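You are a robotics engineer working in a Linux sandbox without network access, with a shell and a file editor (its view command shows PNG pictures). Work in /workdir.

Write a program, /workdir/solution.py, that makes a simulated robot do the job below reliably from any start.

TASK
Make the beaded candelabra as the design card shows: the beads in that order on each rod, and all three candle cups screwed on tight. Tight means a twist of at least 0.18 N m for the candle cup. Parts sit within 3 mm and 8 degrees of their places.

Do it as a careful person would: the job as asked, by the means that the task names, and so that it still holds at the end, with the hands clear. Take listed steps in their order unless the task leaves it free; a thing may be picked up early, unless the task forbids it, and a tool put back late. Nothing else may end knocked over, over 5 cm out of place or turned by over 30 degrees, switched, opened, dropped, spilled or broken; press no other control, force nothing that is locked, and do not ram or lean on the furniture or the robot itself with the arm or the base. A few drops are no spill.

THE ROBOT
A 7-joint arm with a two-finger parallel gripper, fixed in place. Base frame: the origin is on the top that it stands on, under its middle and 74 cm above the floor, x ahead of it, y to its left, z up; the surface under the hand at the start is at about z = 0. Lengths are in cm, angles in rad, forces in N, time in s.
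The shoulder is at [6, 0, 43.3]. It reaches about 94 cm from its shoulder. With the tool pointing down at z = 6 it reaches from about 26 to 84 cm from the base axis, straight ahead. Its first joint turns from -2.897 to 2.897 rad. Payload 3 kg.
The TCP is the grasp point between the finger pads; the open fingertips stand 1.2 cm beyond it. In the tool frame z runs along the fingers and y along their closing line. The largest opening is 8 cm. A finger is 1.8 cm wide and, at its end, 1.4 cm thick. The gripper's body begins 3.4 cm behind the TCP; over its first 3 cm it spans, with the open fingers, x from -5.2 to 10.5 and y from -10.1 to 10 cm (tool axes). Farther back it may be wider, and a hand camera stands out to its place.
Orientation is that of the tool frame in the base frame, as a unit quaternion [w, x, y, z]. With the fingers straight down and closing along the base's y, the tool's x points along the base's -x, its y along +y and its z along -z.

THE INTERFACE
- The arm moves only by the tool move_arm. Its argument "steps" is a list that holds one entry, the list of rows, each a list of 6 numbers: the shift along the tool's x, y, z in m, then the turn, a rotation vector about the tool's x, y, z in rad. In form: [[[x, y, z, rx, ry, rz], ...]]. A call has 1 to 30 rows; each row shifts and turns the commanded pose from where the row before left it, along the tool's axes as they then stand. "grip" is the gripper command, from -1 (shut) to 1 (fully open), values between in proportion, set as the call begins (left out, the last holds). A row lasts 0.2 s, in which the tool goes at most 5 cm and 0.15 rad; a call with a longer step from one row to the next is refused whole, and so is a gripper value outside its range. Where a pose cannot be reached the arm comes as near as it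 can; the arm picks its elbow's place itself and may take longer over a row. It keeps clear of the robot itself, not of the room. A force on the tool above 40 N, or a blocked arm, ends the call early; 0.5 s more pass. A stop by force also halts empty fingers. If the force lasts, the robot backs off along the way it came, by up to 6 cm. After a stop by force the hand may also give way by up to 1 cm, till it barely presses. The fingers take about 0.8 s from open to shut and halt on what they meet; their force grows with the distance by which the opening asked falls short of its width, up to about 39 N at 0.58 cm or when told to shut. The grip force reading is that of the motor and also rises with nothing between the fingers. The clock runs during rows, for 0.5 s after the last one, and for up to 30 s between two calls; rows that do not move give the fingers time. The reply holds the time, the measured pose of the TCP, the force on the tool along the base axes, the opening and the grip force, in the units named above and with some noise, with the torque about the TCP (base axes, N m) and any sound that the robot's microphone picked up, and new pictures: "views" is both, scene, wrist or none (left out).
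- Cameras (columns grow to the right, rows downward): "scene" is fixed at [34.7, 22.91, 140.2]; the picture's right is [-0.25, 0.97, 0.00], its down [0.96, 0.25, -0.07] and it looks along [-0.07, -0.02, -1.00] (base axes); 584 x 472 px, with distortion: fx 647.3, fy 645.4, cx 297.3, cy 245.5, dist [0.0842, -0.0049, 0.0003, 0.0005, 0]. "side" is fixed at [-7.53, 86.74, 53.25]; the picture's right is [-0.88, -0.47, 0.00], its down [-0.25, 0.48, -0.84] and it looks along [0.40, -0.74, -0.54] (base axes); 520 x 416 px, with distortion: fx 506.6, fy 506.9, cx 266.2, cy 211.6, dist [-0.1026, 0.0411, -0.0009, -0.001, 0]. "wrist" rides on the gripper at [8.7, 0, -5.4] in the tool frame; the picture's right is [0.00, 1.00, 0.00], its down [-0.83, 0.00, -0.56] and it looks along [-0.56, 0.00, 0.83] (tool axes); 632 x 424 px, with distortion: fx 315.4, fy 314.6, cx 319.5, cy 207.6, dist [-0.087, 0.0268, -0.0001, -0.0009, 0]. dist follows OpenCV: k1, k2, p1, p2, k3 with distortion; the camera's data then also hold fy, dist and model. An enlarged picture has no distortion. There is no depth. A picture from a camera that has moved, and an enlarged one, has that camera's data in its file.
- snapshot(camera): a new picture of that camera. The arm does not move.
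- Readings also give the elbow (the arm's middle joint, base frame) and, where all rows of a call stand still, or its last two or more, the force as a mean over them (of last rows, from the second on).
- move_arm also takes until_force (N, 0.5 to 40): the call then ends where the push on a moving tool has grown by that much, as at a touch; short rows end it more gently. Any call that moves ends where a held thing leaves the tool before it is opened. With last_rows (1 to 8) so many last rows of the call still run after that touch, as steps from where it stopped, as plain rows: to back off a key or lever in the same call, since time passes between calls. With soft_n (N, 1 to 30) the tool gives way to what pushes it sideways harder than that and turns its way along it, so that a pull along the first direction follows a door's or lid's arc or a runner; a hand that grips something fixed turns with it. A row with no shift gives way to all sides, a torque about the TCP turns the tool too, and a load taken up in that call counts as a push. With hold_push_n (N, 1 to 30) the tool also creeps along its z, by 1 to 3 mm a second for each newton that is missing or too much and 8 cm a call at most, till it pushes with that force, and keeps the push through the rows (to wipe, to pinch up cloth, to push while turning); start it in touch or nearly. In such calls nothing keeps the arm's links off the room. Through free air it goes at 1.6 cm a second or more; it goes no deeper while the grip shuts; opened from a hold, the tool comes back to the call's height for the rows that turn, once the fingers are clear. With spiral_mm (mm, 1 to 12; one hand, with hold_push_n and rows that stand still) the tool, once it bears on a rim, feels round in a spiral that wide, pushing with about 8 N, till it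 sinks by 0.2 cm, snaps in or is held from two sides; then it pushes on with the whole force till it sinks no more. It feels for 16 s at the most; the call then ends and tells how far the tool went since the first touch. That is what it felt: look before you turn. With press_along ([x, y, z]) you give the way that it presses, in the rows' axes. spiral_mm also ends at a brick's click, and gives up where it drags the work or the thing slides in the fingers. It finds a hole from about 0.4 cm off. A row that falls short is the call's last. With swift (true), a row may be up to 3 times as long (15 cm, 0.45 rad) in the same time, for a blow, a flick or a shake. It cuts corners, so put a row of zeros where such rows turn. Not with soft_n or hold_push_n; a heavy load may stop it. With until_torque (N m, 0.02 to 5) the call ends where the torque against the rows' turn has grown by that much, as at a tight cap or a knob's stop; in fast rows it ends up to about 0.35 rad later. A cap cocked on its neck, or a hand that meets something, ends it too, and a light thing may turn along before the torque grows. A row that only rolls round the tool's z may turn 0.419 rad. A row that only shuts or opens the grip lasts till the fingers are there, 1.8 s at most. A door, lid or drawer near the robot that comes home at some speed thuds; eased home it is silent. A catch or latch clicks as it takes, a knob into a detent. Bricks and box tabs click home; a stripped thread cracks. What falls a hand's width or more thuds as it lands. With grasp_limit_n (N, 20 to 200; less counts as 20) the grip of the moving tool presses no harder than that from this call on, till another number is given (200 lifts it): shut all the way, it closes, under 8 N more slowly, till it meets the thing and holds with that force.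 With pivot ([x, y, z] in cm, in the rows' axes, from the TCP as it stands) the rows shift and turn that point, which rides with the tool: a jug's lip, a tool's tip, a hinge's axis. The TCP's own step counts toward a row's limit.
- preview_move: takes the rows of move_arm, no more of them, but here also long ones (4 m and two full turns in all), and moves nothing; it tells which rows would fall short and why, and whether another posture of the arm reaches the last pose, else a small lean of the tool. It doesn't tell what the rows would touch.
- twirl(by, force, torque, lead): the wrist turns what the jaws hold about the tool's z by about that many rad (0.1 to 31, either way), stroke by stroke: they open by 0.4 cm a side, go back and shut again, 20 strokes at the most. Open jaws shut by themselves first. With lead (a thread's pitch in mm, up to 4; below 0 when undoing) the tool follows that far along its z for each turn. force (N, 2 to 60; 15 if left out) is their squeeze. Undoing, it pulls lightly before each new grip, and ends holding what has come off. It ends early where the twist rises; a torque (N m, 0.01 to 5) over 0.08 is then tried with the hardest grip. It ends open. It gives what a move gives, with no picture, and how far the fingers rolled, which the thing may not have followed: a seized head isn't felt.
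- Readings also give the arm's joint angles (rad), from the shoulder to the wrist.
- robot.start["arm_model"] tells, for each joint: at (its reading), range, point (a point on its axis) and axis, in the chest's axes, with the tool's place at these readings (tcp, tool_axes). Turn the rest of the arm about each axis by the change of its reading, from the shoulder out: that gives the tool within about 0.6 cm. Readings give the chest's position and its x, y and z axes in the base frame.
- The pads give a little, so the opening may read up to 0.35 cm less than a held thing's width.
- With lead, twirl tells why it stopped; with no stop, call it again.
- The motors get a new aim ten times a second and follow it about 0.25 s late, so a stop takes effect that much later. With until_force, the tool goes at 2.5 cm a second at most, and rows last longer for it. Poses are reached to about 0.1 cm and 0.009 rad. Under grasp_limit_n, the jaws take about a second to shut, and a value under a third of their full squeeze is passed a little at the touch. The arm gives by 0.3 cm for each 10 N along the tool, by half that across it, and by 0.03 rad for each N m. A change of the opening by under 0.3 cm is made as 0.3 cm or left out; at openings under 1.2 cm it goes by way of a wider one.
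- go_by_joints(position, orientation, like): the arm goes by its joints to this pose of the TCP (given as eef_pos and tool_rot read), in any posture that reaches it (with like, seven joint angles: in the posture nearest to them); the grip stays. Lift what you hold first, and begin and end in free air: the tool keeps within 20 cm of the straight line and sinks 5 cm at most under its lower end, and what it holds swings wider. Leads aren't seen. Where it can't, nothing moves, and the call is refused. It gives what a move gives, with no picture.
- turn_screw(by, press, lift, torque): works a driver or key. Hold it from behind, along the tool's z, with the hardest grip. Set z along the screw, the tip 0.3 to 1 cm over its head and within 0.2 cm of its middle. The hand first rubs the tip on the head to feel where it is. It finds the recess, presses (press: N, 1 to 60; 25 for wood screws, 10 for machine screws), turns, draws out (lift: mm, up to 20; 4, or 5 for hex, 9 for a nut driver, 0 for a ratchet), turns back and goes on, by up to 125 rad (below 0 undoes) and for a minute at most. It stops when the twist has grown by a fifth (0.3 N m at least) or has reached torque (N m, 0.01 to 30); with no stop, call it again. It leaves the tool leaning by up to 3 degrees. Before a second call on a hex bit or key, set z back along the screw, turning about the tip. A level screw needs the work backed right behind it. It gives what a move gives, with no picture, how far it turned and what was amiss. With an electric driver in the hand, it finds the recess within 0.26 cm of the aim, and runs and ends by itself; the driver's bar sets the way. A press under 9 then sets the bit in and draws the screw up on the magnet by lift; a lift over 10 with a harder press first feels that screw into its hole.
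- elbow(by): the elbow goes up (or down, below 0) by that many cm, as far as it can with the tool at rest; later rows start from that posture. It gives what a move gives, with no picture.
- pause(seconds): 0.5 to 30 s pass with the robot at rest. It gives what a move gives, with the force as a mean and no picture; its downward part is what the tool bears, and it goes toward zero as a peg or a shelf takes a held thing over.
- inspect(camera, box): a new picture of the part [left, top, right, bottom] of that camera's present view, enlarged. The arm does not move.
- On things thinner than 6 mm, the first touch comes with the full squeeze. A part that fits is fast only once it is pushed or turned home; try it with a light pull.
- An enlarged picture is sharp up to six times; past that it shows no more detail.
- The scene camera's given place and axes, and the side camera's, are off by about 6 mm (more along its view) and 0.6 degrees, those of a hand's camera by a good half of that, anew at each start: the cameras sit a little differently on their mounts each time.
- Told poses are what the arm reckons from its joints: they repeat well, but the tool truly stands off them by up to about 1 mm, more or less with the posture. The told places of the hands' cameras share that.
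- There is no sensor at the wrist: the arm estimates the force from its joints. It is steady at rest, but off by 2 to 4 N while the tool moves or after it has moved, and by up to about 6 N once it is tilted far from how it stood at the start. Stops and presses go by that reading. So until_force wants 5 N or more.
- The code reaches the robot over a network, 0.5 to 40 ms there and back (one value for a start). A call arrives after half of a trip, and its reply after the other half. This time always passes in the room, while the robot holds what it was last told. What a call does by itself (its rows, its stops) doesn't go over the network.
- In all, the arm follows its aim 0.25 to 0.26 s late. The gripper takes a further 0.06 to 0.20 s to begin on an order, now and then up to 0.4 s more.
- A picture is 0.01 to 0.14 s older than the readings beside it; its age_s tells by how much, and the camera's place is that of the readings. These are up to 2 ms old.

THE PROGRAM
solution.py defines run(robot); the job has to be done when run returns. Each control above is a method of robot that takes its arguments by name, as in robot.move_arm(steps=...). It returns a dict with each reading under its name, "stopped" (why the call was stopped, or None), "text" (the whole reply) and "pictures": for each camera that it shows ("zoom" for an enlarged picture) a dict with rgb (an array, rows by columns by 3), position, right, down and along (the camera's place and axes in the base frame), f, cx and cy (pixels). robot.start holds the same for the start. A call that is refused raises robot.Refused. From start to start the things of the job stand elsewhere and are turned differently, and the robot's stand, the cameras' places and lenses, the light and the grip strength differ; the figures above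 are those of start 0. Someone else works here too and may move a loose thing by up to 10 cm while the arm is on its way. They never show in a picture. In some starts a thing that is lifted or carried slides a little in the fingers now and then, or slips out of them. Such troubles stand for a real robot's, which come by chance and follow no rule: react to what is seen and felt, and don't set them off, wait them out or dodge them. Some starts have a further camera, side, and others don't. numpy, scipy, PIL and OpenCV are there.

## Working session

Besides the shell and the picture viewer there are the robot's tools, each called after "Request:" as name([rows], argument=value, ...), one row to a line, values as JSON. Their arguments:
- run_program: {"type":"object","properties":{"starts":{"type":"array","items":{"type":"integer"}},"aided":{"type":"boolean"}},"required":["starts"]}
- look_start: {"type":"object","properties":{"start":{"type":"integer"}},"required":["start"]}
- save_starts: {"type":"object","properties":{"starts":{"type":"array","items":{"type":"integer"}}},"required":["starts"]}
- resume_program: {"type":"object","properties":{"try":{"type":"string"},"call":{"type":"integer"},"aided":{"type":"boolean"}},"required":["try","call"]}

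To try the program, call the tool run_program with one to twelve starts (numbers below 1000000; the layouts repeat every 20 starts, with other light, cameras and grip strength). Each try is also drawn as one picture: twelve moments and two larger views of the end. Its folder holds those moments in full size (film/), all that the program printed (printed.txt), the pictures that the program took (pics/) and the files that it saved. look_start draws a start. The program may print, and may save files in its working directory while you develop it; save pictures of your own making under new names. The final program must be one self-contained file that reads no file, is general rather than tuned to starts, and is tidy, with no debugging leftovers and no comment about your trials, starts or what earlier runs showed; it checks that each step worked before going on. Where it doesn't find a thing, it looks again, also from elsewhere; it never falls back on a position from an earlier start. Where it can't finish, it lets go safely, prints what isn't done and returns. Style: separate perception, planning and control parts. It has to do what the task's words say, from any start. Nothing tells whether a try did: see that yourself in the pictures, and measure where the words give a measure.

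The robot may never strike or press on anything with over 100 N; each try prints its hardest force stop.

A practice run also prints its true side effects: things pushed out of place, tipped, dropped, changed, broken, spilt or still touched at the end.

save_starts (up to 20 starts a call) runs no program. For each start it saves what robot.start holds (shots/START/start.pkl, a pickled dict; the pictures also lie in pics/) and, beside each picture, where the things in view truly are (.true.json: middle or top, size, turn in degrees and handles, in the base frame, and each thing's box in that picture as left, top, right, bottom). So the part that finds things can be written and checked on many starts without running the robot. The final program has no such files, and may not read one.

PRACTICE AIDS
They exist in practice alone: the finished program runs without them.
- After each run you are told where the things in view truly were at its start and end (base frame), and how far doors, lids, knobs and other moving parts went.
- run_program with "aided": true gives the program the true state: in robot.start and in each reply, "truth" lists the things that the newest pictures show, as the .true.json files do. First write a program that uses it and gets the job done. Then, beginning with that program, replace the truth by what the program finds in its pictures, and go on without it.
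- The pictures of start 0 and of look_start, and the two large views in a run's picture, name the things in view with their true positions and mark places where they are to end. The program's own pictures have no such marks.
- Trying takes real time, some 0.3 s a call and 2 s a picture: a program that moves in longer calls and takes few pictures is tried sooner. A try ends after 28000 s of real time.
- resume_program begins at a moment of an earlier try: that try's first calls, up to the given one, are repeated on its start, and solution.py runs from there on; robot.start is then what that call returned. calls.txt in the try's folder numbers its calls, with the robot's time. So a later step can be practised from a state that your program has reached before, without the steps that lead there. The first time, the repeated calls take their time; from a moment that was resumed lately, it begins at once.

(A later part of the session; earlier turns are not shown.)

```bash
cd /workdir; for s in 53 55 57; do echo "=== $s"; grep -E 'plan_turning|stroke|idle|closed|step|  end|held|  open|RESULT|!!|Setback' runs/034_start$s/printed.txt | cut -c1-230 | tail -60; done
```

```text
=== 53
[523 589s]   step    e [-0.06 -0.03 -0.04] r [10. 10. -6.] F [0.9, -0.1, -4.4] M [-0.03, 0.09, -0.09] g 4.27 [ 0.34  0.44 -0.41  2.64 -2.08 -0.21  0.23] 
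[534 597s]   end     e [-0.02 -0.05 -0.09] r [ 9. 12. -5.] F [-1.9, -2.3, 2.3] M [-0.25, -0.37, -0.1] g 4.27 [ 0.46  0.45 -0.54  2.7  -1.81 -0.24  0.71] 
[535 598s]   held    e [-0.03 -0.05 -0.08] r [ 9. 12. -2.] F [0.2, -2.0, -2.3] M [0.11, 0.04, -0.07] g 4.27 [ 0.46  0.45 -0.54  2.7  -1.81 -0.24  0.72] 
[536 599s]   open    e [-0.02 -0.05  0.03] r [ 9. 12. -2.] F [0.1, -0.5, 0.3] M [0.11, -0.06, -0.14] g 5.25 [ 0.47  0.45 -0.56  2.7  -1.82 -0.25  0.73] 
[536 599s] RESULT turned 23.5 twist 0.06 idle -0.10 drop 0.07 [-0.09  0.01  0.09  0.01  0.08 -0.06  0.12 -0.03  0.02  0.11  0.05  0.06  0.  ]
[543 605s]   idle    e [-0.1  -0.05 -0.02] r [11.  5. -4.] F [-0.4, 1.0, 0.2] M [-0.12, -0.06, -0.08] g 5.25 [ 0.3   0.44 -0.37  2.63 -2.13 -0.19  0.14] 
[544 606s]   closed  e [-0.09 -0.04 -0.02] r [11.  5. -4.] F [1.1, 0.0, -5.1] M [-0.2, 0.02, -0.1] g 4.17 [ 0.3   0.43 -0.37  2.64 -2.13 -0.19  0.14] 
[545 607s]   step    e [-0.11 -0.05 -0.03] r [12.  6. -5.] F [-0.5, 0.1, -4.1] M [-0.2, -0.01, -0.01] g 4.17 [ 0.3   0.43 -0.37  2.64 -2.1  -0.19  0.17] 
[546 608s]   step    e [-0.03 -0.07 -0.01] r [ 12.   9. -11.] F [-2.2, -1.8, 1.0] M [0.07, -0.41, -0.06] g 4.17 [ 0.33  0.44 -0.4   2.65 -2.06 -0.2   0.21] 
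[548 609s]   step    e [-0.03 -0.08  0.  ] r [ 11.   7. -13.] F [0.9, 0.6, 0.6] M [0.44, -0.21, -0.13] g 4.17 [ 0.34  0.44 -0.42  2.66 -2.02 -0.2   0.23] stopped in row 1: the force on the tool changed by as much as was asked; the
[548 609s]   end     e [-0.03 -0.08  0.  ] r [ 11.   7. -13.] F [0.9, 0.6, 0.6] M [0.44, -0.21, -0.13] g 4.17 [ 0.34  0.44 -0.42  2.66 -2.02 -0.2   0.23] stopped in row 1: the force on the tool changed by as much as was asked; the
[549 610s]   held    e [-0.04 -0.07  0.  ] r [  9.   8. -11.] F [0.5, -1.4, -2.2] M [0.19, 0.06, -0.05] g 4.17 [ 0.34  0.44 -0.42  2.66 -2.02 -0.2   0.23] 
[550 611s]   open    e [-0.04 -0.07 -0.01] r [ 11.   7. -11.] F [-0.8, -0.7, -0.3] M [0.15, -0.16, -0.06] g 5.28 [ 0.34  0.44 -0.42  2.66 -2.02 -0.2   0.23] 
[550 611s] RESULT turned 23.7 twist 0.01 idle -0.08 drop 0.01 [ 0.07  0.02  0.01 -0.05]
[557 616s]   idle    e [-0.11 -0.09 -0.04] r [ 16.   9. -11.] F [-0.8, 0.5, -0.1] M [0.0, -0.04, -0.09] g 5.28 [ 0.3   0.44 -0.38  2.64 -2.09 -0.2   0.1 ] 
[558 618s]   closed  e [-0.08 -0.08 -0.03] r [ 16.   9. -13.] F [-0.1, 0.4, -1.3] M [0.07, 0.02, 0.0] g 4.23 [ 0.31  0.44 -0.38  2.64 -2.09 -0.2   0.1 ] 
[559 618s]   step    e [-0.12 -0.08 -0.03] r [ 15.   7. -12.] F [0.1, 0.1, -1.7] M [0.12, 0.01, -0.08] g 4.23 [ 0.3   0.43 -0.38  2.65 -2.06 -0.2   0.13] 
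[560 619s]   step    e [-0.11 -0.08 -0.04] r [16.  5. -9.] F [0.3, 1.0, -0.1] M [0.1, -0.19, -0.16] g 4.23 [ 0.3   0.43 -0.39  2.66 -2.03 -0.19  0.16] 
[561 620s]   step    e [0. 0. 0.] r [0. 0. 0.] F [-1.3, -2.1, 5.5] M [-0.23, 0.54, -0.11] g 4.23 [ 0.3   0.43 -0.38  2.67 -2.   -0.19  0.18] stopped in row 1: the force on the tool changed by as much as was asked; the commanded po
[565 623s]   step    e [0.06 0.01 0.  ] r [ 3.  2. -7.] F [-2.9, -1.0, 12.7] M [-0.21, -0.22, -0.07] g 4.23 [ 0.28  0.42 -0.38  2.7  -1.89 -0.18  0.26] stopped in row 1: the force on the tool changed by as much as was asked; the c
[565 623s]   end     e [0.06 0.01 0.  ] r [ 3.  2. -7.] F [-2.9, -1.0, 12.7] M [-0.21, -0.22, -0.07] g 4.23 [ 0.28  0.42 -0.38  2.7  -1.89 -0.18  0.26] stopped in row 1: the force on the tool changed by as much as was asked; the c
[566 624s]   held    e [0.06 0.01 0.  ] r [  6.   5. -10.] F [-0.8, 1.2, 5.0] M [0.29, -0.21, -0.13] g 4.23 [ 0.28  0.42 -0.39  2.7  -1.89 -0.18  0.26] 
[567 625s]   open    e [ 0.07  0.01 -0.01] r [  6.   5. -10.] F [0.7, 1.4, -0.3] M [-0.04, 0.14, -0.06] g 5.35 [ 0.28  0.42 -0.39  2.7  -1.89 -0.18  0.26] 
[567 625s] RESULT turned 24.1 twist -0.02 idle -0.07 drop -0.07 [-0.01 -0.09 -0.04  0.04  0.03 -0.15  0.  ]
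[574 630s]   idle    e [ 0.08  0.02 -0.06] r [ 3. -2. -6.] F [-0.4, 0.1, 0.2] M [0.01, 0.02, 0.01] g 5.35 [ 0.32  0.43 -0.39  2.66 -2.05 -0.18  0.06] 
[575 632s]   closed  e [-0.04 -0.02  0.02] r [ 3. -2. -6.] F [-4.1, -2.1, -0.6] M [0.11, -0.1, -0.06] g 4.23 [ 0.32  0.43 -0.39  2.66 -2.05 -0.18  0.05] 
[576 633s]   step    e [-0.   -0.01  0.02] r [ 1.  2. -3.] F [-3.6, -3.8, 0.1] M [0.13, -0.25, -0.26] g 4.23 [ 0.35  0.43 -0.42  2.66 -2.01 -0.19  0.09] 
[577 633s]   step    e [-0.02 -0.01  0.01] r [ 3. -2. -3.] F [-4.1, 1.1, 0.2] M [-0.11, -0.22, -0.17] g 4.23 [ 0.33  0.42 -0.4   2.68 -1.98 -0.18  0.11] 
[587 641s]   step    e [0. 0. 0.] r [0. 0. 0.] F [-3.8, -8.1, 17.4] M [-0.32, 0.43, -0.05] g 4.20 [ 0.44  0.42 -0.53  2.74 -1.7  -0.21  0.5 ] stopped in row 1: the force on the tool changed by as much as was asked; the commanded p
[587 641s]   end     e [0. 0. 0.] r [0. 0. 0.] F [-3.8, -8.1, 17.4] M [-0.32, 0.43, -0.05] g 4.20 [ 0.44  0.42 -0.53  2.74 -1.7  -0.21  0.5 ] stopped in row 1: the force on the tool changed by as much as was asked; the commanded p
[588 642s]   held    e [ 0.03  0.   -0.01] r [4. 0. 0.] F [0.5, 4.7, 1.0] M [0.04, -0.43, -0.06] g 4.17 [ 0.44  0.43 -0.53  2.74 -1.7  -0.22  0.5 ] 
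[589 644s]   open    e [ 0.01  0.01 -0.03] r [3. 2. 0.] F [0.7, 0.1, 0.3] M [-0.02, 0.02, -0.13] g 5.28 [ 0.44  0.43 -0.53  2.74 -1.7  -0.22  0.5 ] 
[589 644s] RESULT turned 24.9 twist 0.04 idle -0.07 drop 0.07 [-0.19 -0.1  -0.11 -0.12  0.1   0.07  0.03 -0.03  0.08  0.13 -0.09  0.02]
[596 650s]   idle    e [ 0.05  0.02 -0.07] r [ 2. -1.  6.] F [-0.2, 0.1, 1.4] M [-0.06, -0.02, -0.07] g 5.28 [ 0.32  0.43 -0.39  2.66 -2.02 -0.18  0.01] 
[597 651s]   closed  e [ 0.02  0.02 -0.06] r [ 3. -2.  9.] F [-1.6, 2.1, -3.3] M [-0.05, 0.13, 0.03] g 4.23 [ 0.31  0.42 -0.38  2.67 -2.02 -0.18  0.  ] 
[598 652s]   step    e [ 0.06  0.03 -0.07] r [ 1. -6.  7.] F [-0.2, -0.1, -4.2] M [-0.3, 0.05, 0.02] g 4.23 [ 0.3   0.42 -0.39  2.68 -1.99 -0.17  0.04] 
[599 653s]   step    e [ 0.09  0.04 -0.07] r [6. 1. 4.] F [-2.2, -2.4, 0.6] M [0.29, -0.27, -0.17] g 4.23 [ 0.34  0.43 -0.42  2.68 -1.94 -0.19  0.07] 
[606 658s]   step    e [0. 0. 0.] r [0. 0. 0.] F [-4.8, -10.1, 26.6] M [-0.02, 0.13, -0.18] g 4.23 [ 0.34  0.41 -0.44  2.74 -1.73 -0.18  0.31] stopped in row 1: the force on the tool changed by as much as was asked; the commanded 
[606 658s]   end     e [0. 0. 0.] r [0. 0. 0.] F [-4.8, -10.1, 26.6] M [-0.02, 0.13, -0.18] g 4.23 [ 0.34  0.41 -0.44  2.74 -1.73 -0.18  0.31] stopped in row 1: the force on the tool changed by as much as was asked; the commanded 
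[607 659s]   held    e [ 0.01  0.   -0.01] r [ 1. -2. -0.] F [-2.2, -0.1, 10.5] M [-0.26, -0.53, -0.15] g 4.23 [ 0.34  0.41 -0.44  2.74 -1.73 -0.18  0.31] 
[608 661s]   open    e [ 0.09  0.   -0.03] r [ 3. -0. -0.] F [-0.3, -0.9, 0.2] M [-0.02, -0.04, -0.23] g 5.35 [ 0.35  0.41 -0.45  2.74 -1.73 -0.19  0.31] 
[608 661s] RESULT turned 25.5 twist -0.13 idle -0.04 drop 0.08 [ 0.06 -0.13  0.1  -0.1  -0.01 -0.12 -0.09 -0.16 -0.14]
[615 666s]   idle    e [0.04 0.   0.04] r [3. 1. 1.] F [-1.2, 1.0, -0.8] M [-0.23, -0.2, -0.01] g 5.35 [ 0.35  0.42 -0.42  2.68 -1.99 -0.19 -0.02] 
[616 668s]   closed  e [0.08 0.03 0.04] r [3. 1. 1.] F [3.1, 3.5, 1.7] M [-0.32, -0.09, 0.1] g 4.23 [ 0.36  0.43 -0.44  2.67 -1.99 -0.19 -0.02] 
[617 669s]   step    e [0.06 0.03 0.05] r [ 3. -2.  5.] F [4.0, 2.8, 0.2] M [-0.13, -0.02, 0.05] g 4.23 [ 0.35  0.42 -0.43  2.68 -1.95 -0.18  0.01] 
[618 669s]   step    e [0.07 0.04 0.05] r [ 3. -2.  8.] F [4.7, 3.3, 0.8] M [-0.26, -0.03, 0.05] g 4.23 [ 0.34  0.42 -0.43  2.69 -1.92 -0.18  0.03] 
[620 671s]   step    e [-0.05 -0.02  0.  ] r [  3.   0. -16.] F [-4.6, -2.5, 14.8] M [-0.39, 0.36, 0.08] g 4.23 [ 0.36  0.42 -0.45  2.71 -1.86 -0.19  0.06] stopped in row 1: the force on the tool changed by as much as was asked; t
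[620 671s]   end     e [-0.05 -0.02  0.  ] r [  3.   0. -16.] F [-4.6, -2.5, 14.8] M [-0.39, 0.36, 0.08] g 4.23 [ 0.36  0.42 -0.45  2.71 -1.86 -0.19  0.06] stopped in row 1: the force on the tool changed by as much as was asked; t
[621 672s]   held    e [-0.05 -0.02 -0.01] r [  4.   2. -16.] F [2.6, 1.2, -3.2] M [0.12, 0.16, -0.16] g 4.23 [ 0.36  0.42 -0.45  2.71 -1.86 -0.19  0.06] 
[622 673s]   open    e [-0.05 -0.02 -0.03] r [  3.   3. -10.] F [-0.2, -0.4, -1.0] M [0.03, -0.03, -0.14] g 5.35 [ 0.36  0.42 -0.45  2.71 -1.86 -0.19  0.06] 
[622 673s] RESULT turned 25.7 twist 0.14 idle -0.09 drop -0.02 [0.14 0.14 0.12 0.17]
[629 678s]   idle    e [-0.01 -0.    0.01] r [  3.   1. -13.] F [0.5, -0.6, 0.1] M [0.05, 0.03, -0.04] g 5.35 [ 0.35  0.42 -0.43  2.69 -1.94 -0.19 -0.06] 
[630 679s]   closed  e [-0.1  -0.03  0.01] r [  3.   1. -13.] F [-3.0, -0.2, 0.0] M [-0.06, -0.06, -0.06] g 4.20 [ 0.34  0.42 -0.43  2.69 -1.94 -0.18 -0.06] 
[631 680s]   step    e [-0.08 -0.03  0.01] r [ 4.  2. -3.] F [-3.6, -0.8, -0.7] M [-0.14, -0.18, 0.09] g 4.20 [ 0.35  0.42 -0.43  2.7  -1.91 -0.18 -0.03] 
[632 681s]   step    e [-0.02 -0.    0.03] r [ 2.  6. -6.] F [-4.4, -1.4, -0.8] M [-0.19, -0.16, 0.29] g 4.20 [ 0.42  0.44 -0.5   2.7  -1.88 -0.22  0.02] 
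[638 685s]   end     e [-0.   -0.    0.02] r [0. 3. 7.] F [-3.8, -1.8, -0.1] M [-0.13, 0.02, 0.45] g 4.20 [ 0.44  0.42 -0.53  2.74 -1.72 -0.21  0.25] 
[639 686s]   held    e [ 0.01 -0.    0.02] r [0. 3. 1.] F [-3.6, -1.8, -0.1] M [-0.04, 0.01, 0.16] g 4.20 [ 0.44  0.42 -0.53  2.74 -1.71 -0.21  0.26] 
[640 687s]   open    e [0.02 0.01 0.02] r [ 0.  3. -9.] F [-0.2, 0.2, -0.3] M [-0.19, 0.0, -0.06] g 5.32 [ 0.45  0.42 -0.54  2.74 -1.71 -0.22  0.26] 
[640 687s] RESULT turned 26.3 twist 0.37 idle -0.07 drop 0.22 [0.16 0.36 0.36 0.24 0.27 0.3  0.39 0.52]
[644 690s] !! move_arm [33.41, 4.94, 25.58] [-0.5, 0.8, 0.7] 5.32 ['out of reach, approached as far as the arm can: row 2 (row 2: joint 5, 6 at its end (1 is at the shoulder); short by 1.8 cm and 0.0 rad)']
=== 55
[569 636s]   held    e [-0.11 -0.07 -0.06] r [-3.  2.  3.] F [-1.8, -2.6, 1.4] M [-0.18, -0.04, 0.17] g 4.26 [ 0.08  0.29  0.8   2.75  2.3  -0.28 -0.24] 
[570 637s]   open    e [-0.03  0.03 -0.05] r [-3.  2.  3.] F [0.7, -0.2, 0.4] M [-0.09, 0.06, 0.18] g 5.26 [ 0.08  0.29  0.81  2.75  2.3  -0.28 -0.25] 
[570 637s] RESULT turned 21.3 twist 0.01 idle 0.08 drop -0.01 [-0.02  0.13 -0.06 -0.07  0.03  0.06  0.09 -0.13  0.01 -0.   -0.01 -0.    0.05]
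[577 643s]   idle    e [-0.06 -0.04  0.03] r [-2.  2.  1.] F [2.2, 0.5, -1.1] M [-0.13, 0.3, 0.01] g 5.26 [-0.12  0.34  1.03  2.8   2.07 -0.33 -0.9 ] 
[578 644s]   closed  e [-0.01  0.03 -0.02] r [-1.  4.  1.] F [-0.3, 2.3, 5.6] M [0.41, -0.05, 0.01] g 4.26 [-0.12  0.34  1.03  2.8   2.06 -0.33 -0.9 ] 
[579 645s]   step    e [ 0.01  0.02 -0.02] r [1. 4. 0.] F [-2.4, 6.9, -0.3] M [-0.17, -0.07, 0.01] g 4.26 [-0.1   0.34  1.01  2.8   2.08 -0.32 -0.85] 
[580 646s]   step    e [ 0.01  0.01 -0.01] r [0. 2. 5.] F [1.1, 3.1, 0.3] M [-0.3, -0.04, 0.09] g 4.26 [-0.09  0.33  1.    2.8   2.1  -0.32 -0.8 ] 
[591 654s]   end     e [-0.03 -0.02 -0.01] r [ 2. -1. -3.] F [1.6, 2.2, -0.1] M [-0.18, -0.2, 0.09] g 4.26 [ 0.09  0.28  0.8   2.75  2.31 -0.27 -0.26] 
[592 655s]   held    e [-0.03 -0.02 -0.01] r [ 1. -3. -3.] F [1.8, 1.2, 0.3] M [-0.08, -0.16, 0.05] g 4.26 [ 0.09  0.28  0.8   2.75  2.31 -0.27 -0.26] 
[593 656s]   open    e [-0.03 -0.02 -0.01] r [ 2. -1. -3.] F [-2.2, 0.9, -0.1] M [-0.23, -0.21, 0.04] g 5.26 [ 0.09  0.28  0.8   2.75  2.31 -0.27 -0.26] 
[593 656s] RESULT turned 22.2 twist 0.16 idle -0.01 drop 0.01 [ 0.02  0.1   0.02  0.02 -0.04  0.14  0.14  0.05  0.08  0.26  0.17  0.11  0.1 ]
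[600 662s]   idle    e [ 0.01 -0.02 -0.05] r [ 2.  2. -1.] F [0.2, -0.8, 0.9] M [-0.06, -0.04, 0.0] g 5.26 [-0.1   0.33  1.01  2.8   2.08 -0.32 -0.92] 
[601 663s]   closed  e [-0.08  0.03 -0.04] r [ 0.  2. -1.] F [-1.8, 3.1, -0.7] M [-0.15, -0.17, 0.0] g 4.26 [-0.1   0.33  1.01  2.8   2.08 -0.32 -0.91] 
[602 664s]   step    e [-0.07  0.03 -0.06] r [-6. -1.  2.] F [-4.5, 0.9, 10.4] M [0.13, -0.05, 0.01] g 4.26 [-0.07  0.33  0.99  2.8   2.09 -0.32 -0.85] 
[603 664s]   step    e [-0.08  0.02 -0.06] r [-3.  5. -1.] F [-0.9, 2.6, -2.6] M [-0.35, 0.0, 0.05] g 4.26 [-0.08  0.33  0.98  2.79  2.12 -0.32 -0.82] 
[614 672s]   end     e [-0.01 -0.01 -0.06] r [-1.  3. -0.] F [2.2, 0.8, 0.1] M [-0.08, 0.0, 0.12] g 4.26 [ 0.09  0.29  0.78  2.74  2.32 -0.28 -0.28] 
[615 674s]   held    e [-0.01 -0.01 -0.06] r [-1.  3. -0.] F [2.2, 0.4, 0.1] M [-0.1, -0.02, 0.06] g 4.26 [ 0.09  0.29  0.78  2.74  2.32 -0.28 -0.28] 
[616 674s]   open    e [-0.01 -0.01 -0.06] r [-1.  3. -0.] F [0.5, 1.4, 0.6] M [-0.16, 0.08, 0.15] g 5.24 [ 0.09  0.29  0.78  2.74  2.32 -0.28 -0.28] 
[616 674s] RESULT turned 23.1 twist 0.01 idle 0.03 drop -0.09 [-0.02  0.02  0.05  0.1   0.02  0.03  0.12  0.06 -0.01  0.08 -0.07 -0.05  0.09]
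[623 680s]   idle    e [-0.09 -0.03 -0.05] r [-1. -4.  1.] F [1.8, -0.3, -0.1] M [0.0, 0.16, 0.0] g 5.24 [-0.11  0.34  1.04  2.82  2.03 -0.32 -0.85] 
[624 682s]   closed  e [-0.07  0.02 -0.07] r [-5. -3.  1.] F [-3.8, -0.3, 8.9] M [0.32, -0.35, -0.06] g 4.26 [-0.1   0.34  1.03  2.82  2.02 -0.33 -0.85] 
[625 683s]   step    e [-0.06  0.02 -0.07] r [-2.  0.  2.] F [-0.5, 1.3, -5.8] M [0.1, -0.22, 0.07] g 4.26 [-0.1   0.34  1.02  2.81  2.05 -0.33 -0.81] 
[626 683s]   step    e [-0.03  0.03 -0.06] r [-2.  0. -1.] F [0.2, -0.1, -6.7] M [0.0, 0.05, 0.13] g 4.26 [-0.09  0.33  1.01  2.8   2.07 -0.32 -0.76] 
[637 691s]   end     e [ 0.02  0.11 -0.04] r [ 3. -2.  3.] F [1.1, 1.7, 0.3] M [0.21, -0.41, 0.05] g 4.26 [ 0.08  0.29  0.81  2.76  2.28 -0.27 -0.22] 
[638 692s]   held    e [ 0.02  0.1  -0.04] r [ 3. -2.  3.] F [1.3, 1.5, 0.3] M [0.3, -0.37, 0.0] g 4.26 [ 0.08  0.29  0.82  2.76  2.28 -0.27 -0.22] 
[639 694s]   open    e [ 0.1   0.08 -0.07] r [1. 2. 3.] F [0.0, -0.7, 0.4] M [0.03, -0.01, -0.03] g 5.24 [ 0.06  0.3   0.82  2.75  2.28 -0.28 -0.23] 
[639 694s] RESULT turned 24.0 twist -0.03 idle 0.03 drop 0.03 [ 0.04  0.1   0.02  0.05  0.02  0.02  0.02  0.1  -0.03  0.01 -0.16  0.    0.02]
[646 700s]   idle    e [-0.06 -0.02 -0.05] r [ 2.  2. -1.] F [-2.6, 1.1, -0.2] M [-0.15, -0.18, 0.09] g 5.24 [-0.15  0.35  1.08  2.82  2.   -0.34 -0.83] 
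[647 701s]   closed  e [-0.07 -0.02 -0.06] r [ 0.  2. -1.] F [-0.4, 0.5, -3.7] M [-0.2, -0.1, 0.03] g 4.26 [-0.15  0.36  1.08  2.82  2.   -0.34 -0.83] 
[648 702s]   step    e [-0.07 -0.01 -0.07] r [-4.  3.  2.] F [0.3, 0.9, -2.7] M [-0.02, 0.06, 0.0] g 4.26 [-0.13  0.35  1.06  2.81  2.02 -0.34 -0.78] 
[649 703s]   step    e [-0.05  0.01 -0.07] r [-4.  1. -3.] F [-0.8, 0.5, -0.9] M [-0.04, -0.08, 0.16] g 4.26 [-0.11  0.35  1.04  2.81  2.03 -0.34 -0.72] 
[660 711s]   end     e [ 0.01  0.12 -0.03] r [ 1. -6.  3.] F [1.4, 4.0, -1.7] M [-0.21, -0.09, 0.12] g 4.26 [ 0.06  0.29  0.84  2.77  2.24 -0.28 -0.17] 
[661 712s]   held    e [ 0.01  0.12 -0.03] r [ 4. -5.  3.] F [1.5, 3.8, -1.6] M [-0.1, -0.03, 0.13] g 4.26 [ 0.06  0.29  0.84  2.77  2.24 -0.28 -0.17] 
[662 713s]   open    e [-0.04  0.11 -0.05] r [ 1. -3.  3.] F [-1.3, -0.5, -0.5] M [-0.04, -0.18, 0.08] g 5.24 [ 0.06  0.3   0.85  2.76  2.24 -0.28 -0.18] 
[662 713s] RESULT turned 24.9 twist -0.04 idle 0.09 drop 0.05 [-0.09  0.07  0.03 -0.04 -0.02  0.11 -0.   -0.07  0.02 -0.11 -0.04 -0.04  0.03]
[669 719s]   idle    e [-0.1   0.02 -0.03] r [ 2. -0.  3.] F [-0.9, 0.3, -1.5] M [-0.05, -0.15, -0.04] g 5.24 [-0.18  0.36  1.1   2.83  1.97 -0.35 -0.8 ] 
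[670 721s]   closed  e [-0.13 -0.02 -0.05] r [-2.  0.  3.] F [-1.3, 2.3, -0.6] M [-0.22, -0.14, 0.01] g 4.26 [-0.18  0.37  1.1   2.83  1.97 -0.36 -0.8 ] 
[671 721s]   step    e [-0.12  0.01 -0.06] r [-6.  3. -4.] F [1.4, 0.1, -1.0] M [-0.12, 0.01, -0.01] g 4.26 [-0.16  0.37  1.08  2.82  1.99 -0.36 -0.74] 
[672 722s]   step    e [-0.12  0.02 -0.07] r [-6.  1. -1.] F [-0.1, 2.4, 0.1] M [-0.27, 0.16, 0.06] g 4.26 [-0.14  0.36  1.07  2.82  2.   -0.35 -0.68] 
[683 730s]   end     e [ 0.03  0.18 -0.05] r [ 2. -1.  6.] F [1.3, 3.7, -0.1] M [-0.12, -0.06, 0.06] g 4.26 [ 0.03  0.3   0.88  2.77  2.21 -0.29 -0.14] 
[684 731s]   held    e [ 0.03  0.18 -0.05] r [ 2. -1.  4.] F [1.3, 4.1, 0.2] M [-0.15, -0.09, 0.01] g 4.26 [ 0.03  0.3   0.88  2.77  2.21 -0.29 -0.14] 
[685 733s]   open    e [-0.01  0.17 -0.07] r [-1.  3.  3.] F [-0.8, 1.2, 0.5] M [-0.27, -0.05, -0.04] g 5.24 [ 0.02  0.3   0.88  2.77  2.21 -0.29 -0.14] 
[685 733s] RESULT turned 25.8 twist 0.06 idle -0.04 drop 0.05 [0.03 0.1  0.2  0.11 0.14 0.09 0.18 0.12 0.11 0.06 0.05 0.03 0.1 ]
[692 738s]   idle    e [-0.08  0.02 -0.06] r [-2.  2. -3.] F [0.3, -0.7, 1.1] M [-0.05, -0.05, 0.21] g 5.24 [-0.2   0.38  1.12  2.83  1.94 -0.37 -0.77] 
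[693 740s]   closed  e [-0.09  0.   -0.07] r [-6.  3. -3.] F [1.1, 1.4, -0.7] M [-0.68, 0.16, 0.17] g 4.26 [-0.19  0.39  1.12  2.83  1.94 -0.37 -0.77] 
[694 741s]   step    e [-0.09  0.02 -0.06] r [-6.  1.  0.] F [-2.3, 4.9, 0.7] M [-0.33, -0.02, 0.08] g 4.26 [-0.17  0.38  1.1   2.83  1.96 -0.36 -0.71] 
[695 741s]   step    e [-0.08  0.04 -0.06] r [-4.  1.  3.] F [-0.9, 5.2, -0.6] M [-0.35, 0.24, 0.09] g 4.26 [-0.16  0.37  1.09  2.82  1.98 -0.36 -0.66] 
[706 749s]   end     e [ 0.    0.15 -0.04] r [ 5. -3.  3.] F [2.6, 5.1, -0.1] M [-0.2, 0.09, 0.25] g 4.26 [ 0.01  0.3   0.9   2.78  2.18 -0.29 -0.11] 
[707 750s]   held    e [ 0.    0.15 -0.04] r [ 5. -3.  3.] F [2.8, 5.1, 0.3] M [-0.13, 0.14, 0.11] g 4.26 [ 0.01  0.3   0.9   2.78  2.18 -0.29 -0.11] 
[708 752s]   open    e [ 0.07  0.16 -0.06] r [2. 3. 3.] F [-0.1, -1.3, 1.2] M [0.04, 0.02, 0.03] g 5.26 [-0.01  0.31  0.91  2.77  2.18 -0.3  -0.12] 
[708 752s] RESULT turned 26.7 twist 0.15 idle 0.10 drop 0.08 [-0.02 -0.01 -0.12 -0.18  0.05  0.13  0.09  0.16  0.13  0.13  0.14  0.16  0.15]
[715 758s]   idle    e [-0.08  0.03 -0.02] r [ 2. -0. -1.] F [-0.9, 0.8, -0.3] M [-0.15, 0.02, 0.07] g 5.26 [-0.18  0.37  1.11  2.84  1.95 -0.35 -0.78] 
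[716 759s]   closed  e [-0.08  0.04 -0.03] r [ 0.  0. -1.] F [-0.4, 2.5, -0.1] M [-0.27, 0.13, -0.04] g 4.26 [-0.18  0.37  1.11  2.83  1.95 -0.36 -0.78] 
[717 760s]   step    e [-0.06  0.07 -0.05] r [-4.  3.  6.] F [-4.3, 3.5, 10.8] M [-0.13, 0.15, 0.35] g 4.26 [-0.17  0.37  1.1   2.83  1.97 -0.36 -0.73] 
[718 761s]   step    e [-0.05  0.06 -0.06] r [-4.  1.  3.] F [0.2, 5.2, -0.5] M [-0.16, 0.16, 0.34] g 4.26 [-0.15  0.36  1.08  2.82  1.99 -0.35 -0.68] 
[728 768s]   end     e [-0.    0.09 -0.04] r [-1. -2. 14.] F [2.2, 4.2, 1.7] M [-0.15, -0.01, 0.45] g 4.26 [-0.    0.3   0.92  2.78  2.17 -0.3  -0.18] 
[729 769s]   held    e [-0.    0.09 -0.04] r [ 2. -1.  7.] F [1.9, 4.6, 1.4] M [-0.12, 0.0, 0.25] g 4.26 [ 0.    0.3   0.91  2.78  2.17 -0.29 -0.17] 
[730 771s]   open    e [-0.04  0.08 -0.07] r [-3.  2.  7.] F [1.7, -0.3, 0.5] M [-0.01, 0.27, 0.03] g 5.26 [-0.    0.31  0.92  2.78  2.17 -0.3  -0.18] 
[730 771s] RESULT turned 27.6 twist 0.37 idle 0.05 drop 0.22 [0.3  0.29 0.27 0.27 0.29 0.4  0.35 0.32 0.31 0.33 0.45 0.4 ]
[734 774s] !! move_arm [25.13, 14.79, 26.48] [0.2, -0.7, -1.2] 5.26 ['out of reach, approached as far as the arm can: row 2 (row 2: joint 5, 6 at its end (1 is at the shoulder); short by 0.9 cm and 0.0 rad)']
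=== 57
[780 913s] stroke 19.2 [ 0.5  0.4 -0.8  2.7 -1.8 -0.3 -1. ] ([0.2, 3.3, 0.3], 0.21, 17.0, '')
[785 920s] stroke 20.4 [ 0.6  0.5 -0.8  2.7 -1.8 -0.3 -1. ] ([-1.2, 2.3, 0.6], 0.15, 18.1, '')
[787 923s] plan_turning [33.74 -0.83 11.18] yaw -0 pitch 0 roll 0 cost 2.2 q [-0.7  0.3  0.8  2.6  2.6 -0.4 -2.5] 0.1s
[809 949s]   idle    e [-0.01 -0.02 -0.02] r [-1.  4.  1.] F [0.6, 2.9, 0.3] M [-0.3, -0.02, 0.06] g 5.63 [-0.21  0.42  0.44  2.69  1.94 -0.19 -2.15] 
[810 951s]   closed  e [ 0.   -0.06 -0.02] r [-1.  6. -1.] F [-1.2, -0.4, 0.7] M [-0.06, -0.09, 0.0] g 4.26 [-0.22  0.43  0.45  2.69  1.94 -0.2  -2.15] 
[811 952s]   step    e [ 0.   -0.05 -0.02] r [-1.  4. -3.] F [-0.7, -1.7, 0.8] M [-0.14, 0.13, 0.02] g 4.26 [-0.2   0.42  0.43  2.68  1.97 -0.19 -2.11] 
[812 952s]   step    e [ 0.   -0.05 -0.02] r [-1.  4.  3.] F [-0.8, -3.5, -1.4] M [-0.28, 0.09, 0.0] g 4.26 [-0.2   0.43  0.43  2.67  2.   -0.19 -2.08] 
[823 961s]   end     e [-0.01 -0.08  0.  ] r [-1.  2.  5.] F [-1.4, -3.0, -0.5] M [-0.19, 0.07, 0.21] g 4.26 [-0.15  0.44  0.34  2.6   2.29 -0.19 -1.64] 
[824 962s]   held    e [-0.01 -0.07  0.01] r [-1.  2.  3.] F [-1.3, -2.9, -0.4] M [-0.18, 0.08, 0.2] g 4.26 [-0.16  0.44  0.34  2.6   2.29 -0.19 -1.64] 
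[825 964s]   open    e [-0.01 -0.08  0.  ] r [-1.  2.  3.] F [-0.1, 0.8, -1.0] M [-0.11, 0.07, 0.13] g 5.25 [-0.16  0.44  0.34  2.6   2.29 -0.19 -1.64] 
[825 964s] RESULT turned 21.3 twist 0.13 idle 0.08 drop 0.07 [-0.06 -0.08 -0.06  0.01 -0.06 -0.02 -0.06 -0.09 -0.09  0.06  0.12  0.2   0.13]
[832 970s]   idle    e [-0.03  0.02 -0.03] r [2. 0. 1.] F [-0.5, 1.1, 0.3] M [-0.24, -0.03, 0.16] g 5.25 [-0.2   0.41  0.44  2.72  1.83 -0.18 -2.03] 
[833 971s]   closed  e [ 0.01 -0.05  0.05] r [2. 0. 1.] F [0.9, 3.6, 4.5] M [-0.55, -0.15, 0.14] g 4.26 [-0.22  0.41  0.46  2.72  1.83 -0.18 -2.03] 
[834 972s]   step    e [ 0.01 -0.05  0.05] r [ 0.  0. -3.] F [-0.1, 0.9, 0.1] M [0.12, 0.1, 0.06] g 4.26 [-0.21  0.41  0.45  2.71  1.86 -0.18 -1.99] 
[835 973s]   step    e [ 0.01 -0.06  0.05] r [0. 0. 1.] F [0.9, 1.5, -0.7] M [-0.44, 0.0, 0.18] g 4.26 [-0.21  0.41  0.44  2.71  1.89 -0.18 -1.95] 
[846 981s]   end     e [ 0.01 -0.07  0.05] r [-1.  4.  1.] F [-2.2, -2.1, 0.6] M [-0.16, -0.1, 0.23] g 4.26 [-0.18  0.44  0.38  2.62  2.19 -0.19 -1.52] 
[847 982s]   held    e [ 0.01 -0.07  0.05] r [-1.  4.  1.] F [-2.2, -2.0, 0.5] M [-0.17, -0.1, 0.21] g 4.26 [-0.18  0.44  0.38  2.62  2.19 -0.19 -1.52] 
[848 983s]   open    e [0.06 0.04 0.05] r [-1.  4.  1.] F [-0.5, 0.8, 0.5] M [-0.16, -0.02, 0.2] g 5.25 [-0.18  0.44  0.38  2.62  2.19 -0.2  -1.52] 
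[848 983s] RESULT turned 22.2 twist 0.10 idle 0.09 drop 0.01 [-0.03  0.09  0.11  0.14  0.16  0.13  0.09  0.09  0.01  0.03  0.1   0.1   0.14]
[855 989s]   idle    e [ 0.    0.04 -0.03] r [ 2.  0. -1.] F [-0.7, 1.2, 0.0] M [-0.21, 0.07, 0.05] g 5.25 [-0.2   0.41  0.44  2.71  1.86 -0.18 -2.06] 
[856 990s]   closed  e [-0.01  0.08 -0.02] r [4. 1. 1.] F [-2.7, 1.0, 1.1] M [-0.27, 0.04, 0.06] g 4.26 [-0.19  0.41  0.43  2.71  1.86 -0.17 -2.06] 
[857 991s]   step    e [-0.01  0.07 -0.03] r [4. 1. 2.] F [0.5, 3.6, 0.0] M [-0.34, -0.08, 0.1] g 4.26 [-0.19  0.41  0.43  2.71  1.89 -0.17 -2.02] 
[858 992s]   step    e [-0.01  0.07 -0.03] r [1. 4. 1.] F [-1.2, 0.3, 2.2] M [0.0, -0.06, 0.09] g 4.26 [-0.21  0.42  0.45  2.7   1.92 -0.19 -1.98] 
[869 1001s]   end     e [-0.09  0.02 -0.05] r [-5.  3.  3.] F [-3.9, 2.5, -2.0] M [-0.44, 0.26, 0.18] g 4.26 [-0.14  0.43  0.34  2.62  2.21 -0.18 -1.54] 
[870 1002s]   held    e [-0.09  0.02 -0.05] r [-5.  3.  3.] F [-4.2, 2.6, -1.5] M [-0.42, 0.2, 0.15] g 4.26 [-0.14  0.43  0.34  2.62  2.21 -0.18 -1.54] 
[871 1004s]   open    e [-0.08  0.02 -0.05] r [-5.  3.  3.] F [0.4, 1.6, -0.3] M [-0.13, 0.07, 0.09] g 5.25 [-0.14  0.43  0.34  2.62  2.21 -0.18 -1.54] 
[871 1004s] RESULT turned 23.1 twist 0.13 idle 0.09 drop 0.06 [ 0.01 -0.   -0.   -0.01  0.05  0.13  0.04  0.14  0.14  0.17  0.12  0.14  0.09]
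[878 1009s]   idle    e [-0.03  0.02  0.02] r [-0.  2. -1.] F [0.4, 1.6, 0.6] M [-0.28, -0.11, 0.28] g 5.25 [-0.21  0.4   0.46  2.74  1.75 -0.18 -1.94] 
[879 1011s]   closed  e [-0.04  0.02  0.01] r [-1.  4. -1.] F [-3.7, 4.1, 0.7] M [-0.3, -0.15, 0.27] g 4.23 [-0.23  0.41  0.48  2.74  1.75 -0.19 -1.94] 
[880 1012s]   step    e [-0.04  0.02  0.01] r [-1.  4.  2.] F [-2.2, 0.2, -0.8] M [-0.28, -0.08, 0.17] g 4.23 [-0.23  0.41  0.47  2.74  1.78 -0.19 -1.9 ] 
[881 1012s]   step    e [-0.04  0.01  0.01] r [-1.  4.  3.] F [-0.2, -1.5, 0.1] M [0.23, -0.06, 0.17] g 4.23 [-0.23  0.42  0.47  2.73  1.8  -0.19 -1.86] 
[892 1021s]   end     e [-0.06 -0.01 -0.02] r [-1.  4.  5.] F [-1.6, 3.0, -0.4] M [-0.52, 0.12, 0.25] g 4.23 [-0.18  0.43  0.39  2.65  2.11 -0.19 -1.43] 
[893 1022s]   held    e [-0.06 -0.01 -0.02] r [-3.  5.  5.] F [-2.9, -0.8, 2.2] M [-0.05, -0.18, 0.16] g 4.23 [-0.18  0.43  0.39  2.65  2.11 -0.19 -1.43] 
[894 1023s]   open    e [ 0.   -0.01  0.07] r [ 2.  1. -4.] F [-1.0, 2.3, 0.8] M [-0.38, -0.1, 0.11] g 5.34 [-0.18  0.43  0.39  2.65  2.11 -0.18 -1.43] 
[894 1023s] RESULT turned 24.0 twist -0.07 idle 0.27 drop 0.05 [-0.1  -0.1   0.01 -0.04 -0.21 -0.12 -0.13 -0.08 -0.12 -0.11 -0.12 -0.05 -0.02]
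[901 1028s]   idle    e [-0.03  0.    0.03] r [4. 1. 3.] F [-0.7, 1.5, -0.6] M [-0.27, -0.12, 0.2] g 5.34 [-0.23  0.4   0.47  2.75  1.74 -0.18 -1.94] 
[902 1030s]   closed  e [-0.04  0.04  0.01] r [4. 3. 3.] F [-5.4, 3.6, -0.4] M [-0.29, -0.27, 0.21] g 4.26 [-0.24  0.41  0.49  2.74  1.74 -0.19 -1.94] 
[903 1031s]   step    e [-0.04  0.03  0.01] r [2. 2. 2.] F [-3.7, 3.7, 0.7] M [-0.33, 0.01, 0.21] g 4.26 [-0.25  0.41  0.49  2.74  1.77 -0.19 -1.9 ] 
[904 1032s]   step    e [-0.04  0.02  0.01] r [ 2. -2.  3.] F [-2.2, 6.0, -0.9] M [-0.18, -0.06, 0.24] g 4.26 [-0.16  0.4   0.41  2.74  1.8  -0.16 -1.85] 
[915 1040s]   end     e [-0.05 -0.05 -0.01] r [-3.  5. -1.] F [-4.1, -0.3, 3.8] M [0.03, -0.13, 0.23] g 4.26 [-0.18  0.43  0.39  2.65  2.1  -0.19 -1.42] 
[916 1041s]   held    e [-0.06 -0.01 -0.01] r [-4.  7.  1.] F [-5.2, 0.7, 4.7] M [-0.08, -0.23, 0.24] g 4.26 [-0.18  0.43  0.39  2.65  2.1  -0.19 -1.42] 
[917 1042s]   open    e [-0.    0.07 -0.03] r [2. 1. 1.] F [0.4, -0.1, -0.4] M [-0.11, -0.02, 0.28] g 5.34 [-0.18  0.43  0.39  2.65  2.1  -0.18 -1.42] 
[917 1042s] RESULT turned 24.9 twist -0.03 idle 0.24 drop -0.04 [-0.03 -0.   -0.09 -0.18 -0.21 -0.07 -0.04  0.05  0.07  0.01 -0.02 -0.07 -0.01]
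[924 1048s]   idle    e [-0.    0.04  0.02] r [ 0. -2. -1.] F [-1.1, 2.0, -0.2] M [-0.35, -0.02, 0.18] g 5.34 [-0.12  0.38  0.38  2.77  1.67 -0.14 -1.84] 
[925 1049s]   closed  e [0.02 0.06 0.04] r [ 0. -2. -1.] F [-0.3, 0.2, -1.0] M [0.27, 0.13, 0.24] g 4.26 [-0.12  0.38  0.38  2.77  1.67 -0.14 -1.84] 
[926 1050s]   step    e [0.02 0.03 0.03] r [ 0. -2. -0.] F [1.6, 1.7, 0.0] M [-0.24, 0.12, 0.28] g 4.26 [-0.12  0.38  0.38  2.76  1.7  -0.14 -1.8 ] 
[927 1051s]   step    e [0.01 0.04 0.03] r [-2. -0.  3.] F [-0.3, 1.6, 1.7] M [0.09, 0.11, 0.28] g 4.26 [-0.16  0.39  0.41  2.75  1.73 -0.16 -1.77] 
[938 1059s]   end     e [-0.01  0.03  0.02] r [-4. -1.  3.] F [-1.0, 1.6, 6.8] M [0.23, -0.1, 0.31] g 4.26 [-0.14  0.42  0.37  2.67  2.04 -0.17 -1.34] 
[939 1060s]   held    e [-0.01  0.03  0.02] r [-6. -0.  1.] F [-2.5, 5.0, 1.1] M [-0.01, -0.17, 0.31] g 4.26 [-0.14  0.42  0.37  2.67  2.04 -0.17 -1.34] 
[940 1061s]   open    e [-0.02  0.02  0.01] r [ 1. -4.  1.] F [0.1, 3.2, -0.3] M [-0.27, 0.08, 0.28] g 5.25 [-0.14  0.41  0.36  2.68  2.04 -0.16 -1.34] 
[940 1061s] RESULT turned 25.8 twist 0.02 idle 0.18 drop 0.03 [ 0.1   0.1   0.05 -0.04  0.12  0.09  0.12 -0.13 -0.05 -0.11 -0.07  0.1   0.13]
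[947 1067s]   idle    e [-0.01 -0.    0.04] r [ 4. -1.  1.] F [-0.2, 3.5, 0.2] M [-0.43, -0.04, 0.2] g 5.25 [-0.11  0.37  0.36  2.78  1.65 -0.13 -1.82] 
[948 1069s]   closed  e [-0.03  0.04  0.02] r [ 2. -2.  1.] F [2.2, 1.6, -2.6] M [-0.52, 0.01, 0.37] g 4.26 [-0.1   0.38  0.36  2.78  1.66 -0.13 -1.82] 
[949 1069s]   step    e [-0.03  0.03  0.02] r [-2. -0.  8.] F [-2.0, -1.9, 1.9] M [-0.26, 0.04, 0.25] g 4.26 [-0.11  0.38  0.37  2.77  1.68 -0.14 -1.78] 
[950 1070s]   step    e [-0.04  0.06  0.02] r [-2. -0.  9.] F [-1.3, 0.3, 3.9] M [0.15, 0.09, 0.21] g 4.26 [-0.15  0.39  0.4   2.76  1.7  -0.15 -1.74] 
[955 1074s]   end     e [-0.04  0.07  0.02] r [-4. -4. 12.] F [-1.8, 3.8, 1.3] M [-0.38, -0.04, 0.64] g 4.26 [-0.11  0.4   0.36  2.72  1.86 -0.15 -1.56] 
[956 1075s]   held    e [-0.04  0.07  0.02] r [-4. -4.  8.] F [-3.1, 4.8, 1.9] M [-0.31, -0.05, 0.52] g 4.26 [-0.11  0.4   0.36  2.72  1.86 -0.15 -1.56] 
[957 1076s]   open    e [-0.01  0.03  0.06] r [ 0.  4. -0.] F [-0.6, 1.1, -0.6] M [-0.03, -0.01, 0.22] g 5.25 [-0.23  0.42  0.47  2.72  1.85 -0.19 -1.56] 
[957 1076s] RESULT turned 26.3 twist 0.42 idle 0.16 drop 0.30 [0.09 0.05 0.07 0.42 0.3  0.48 0.48]
[961 1079s] !! move_arm [33.57, -0.78, 25.73] [-0.6, 2.2, -1.2] 5.25 ['out of reach, approached as far as the arm can: row 2 (row 2: joint 5, 6 at its end (1 is at the shoulder); short by 1.7 cm and 0.0 rad)']
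```

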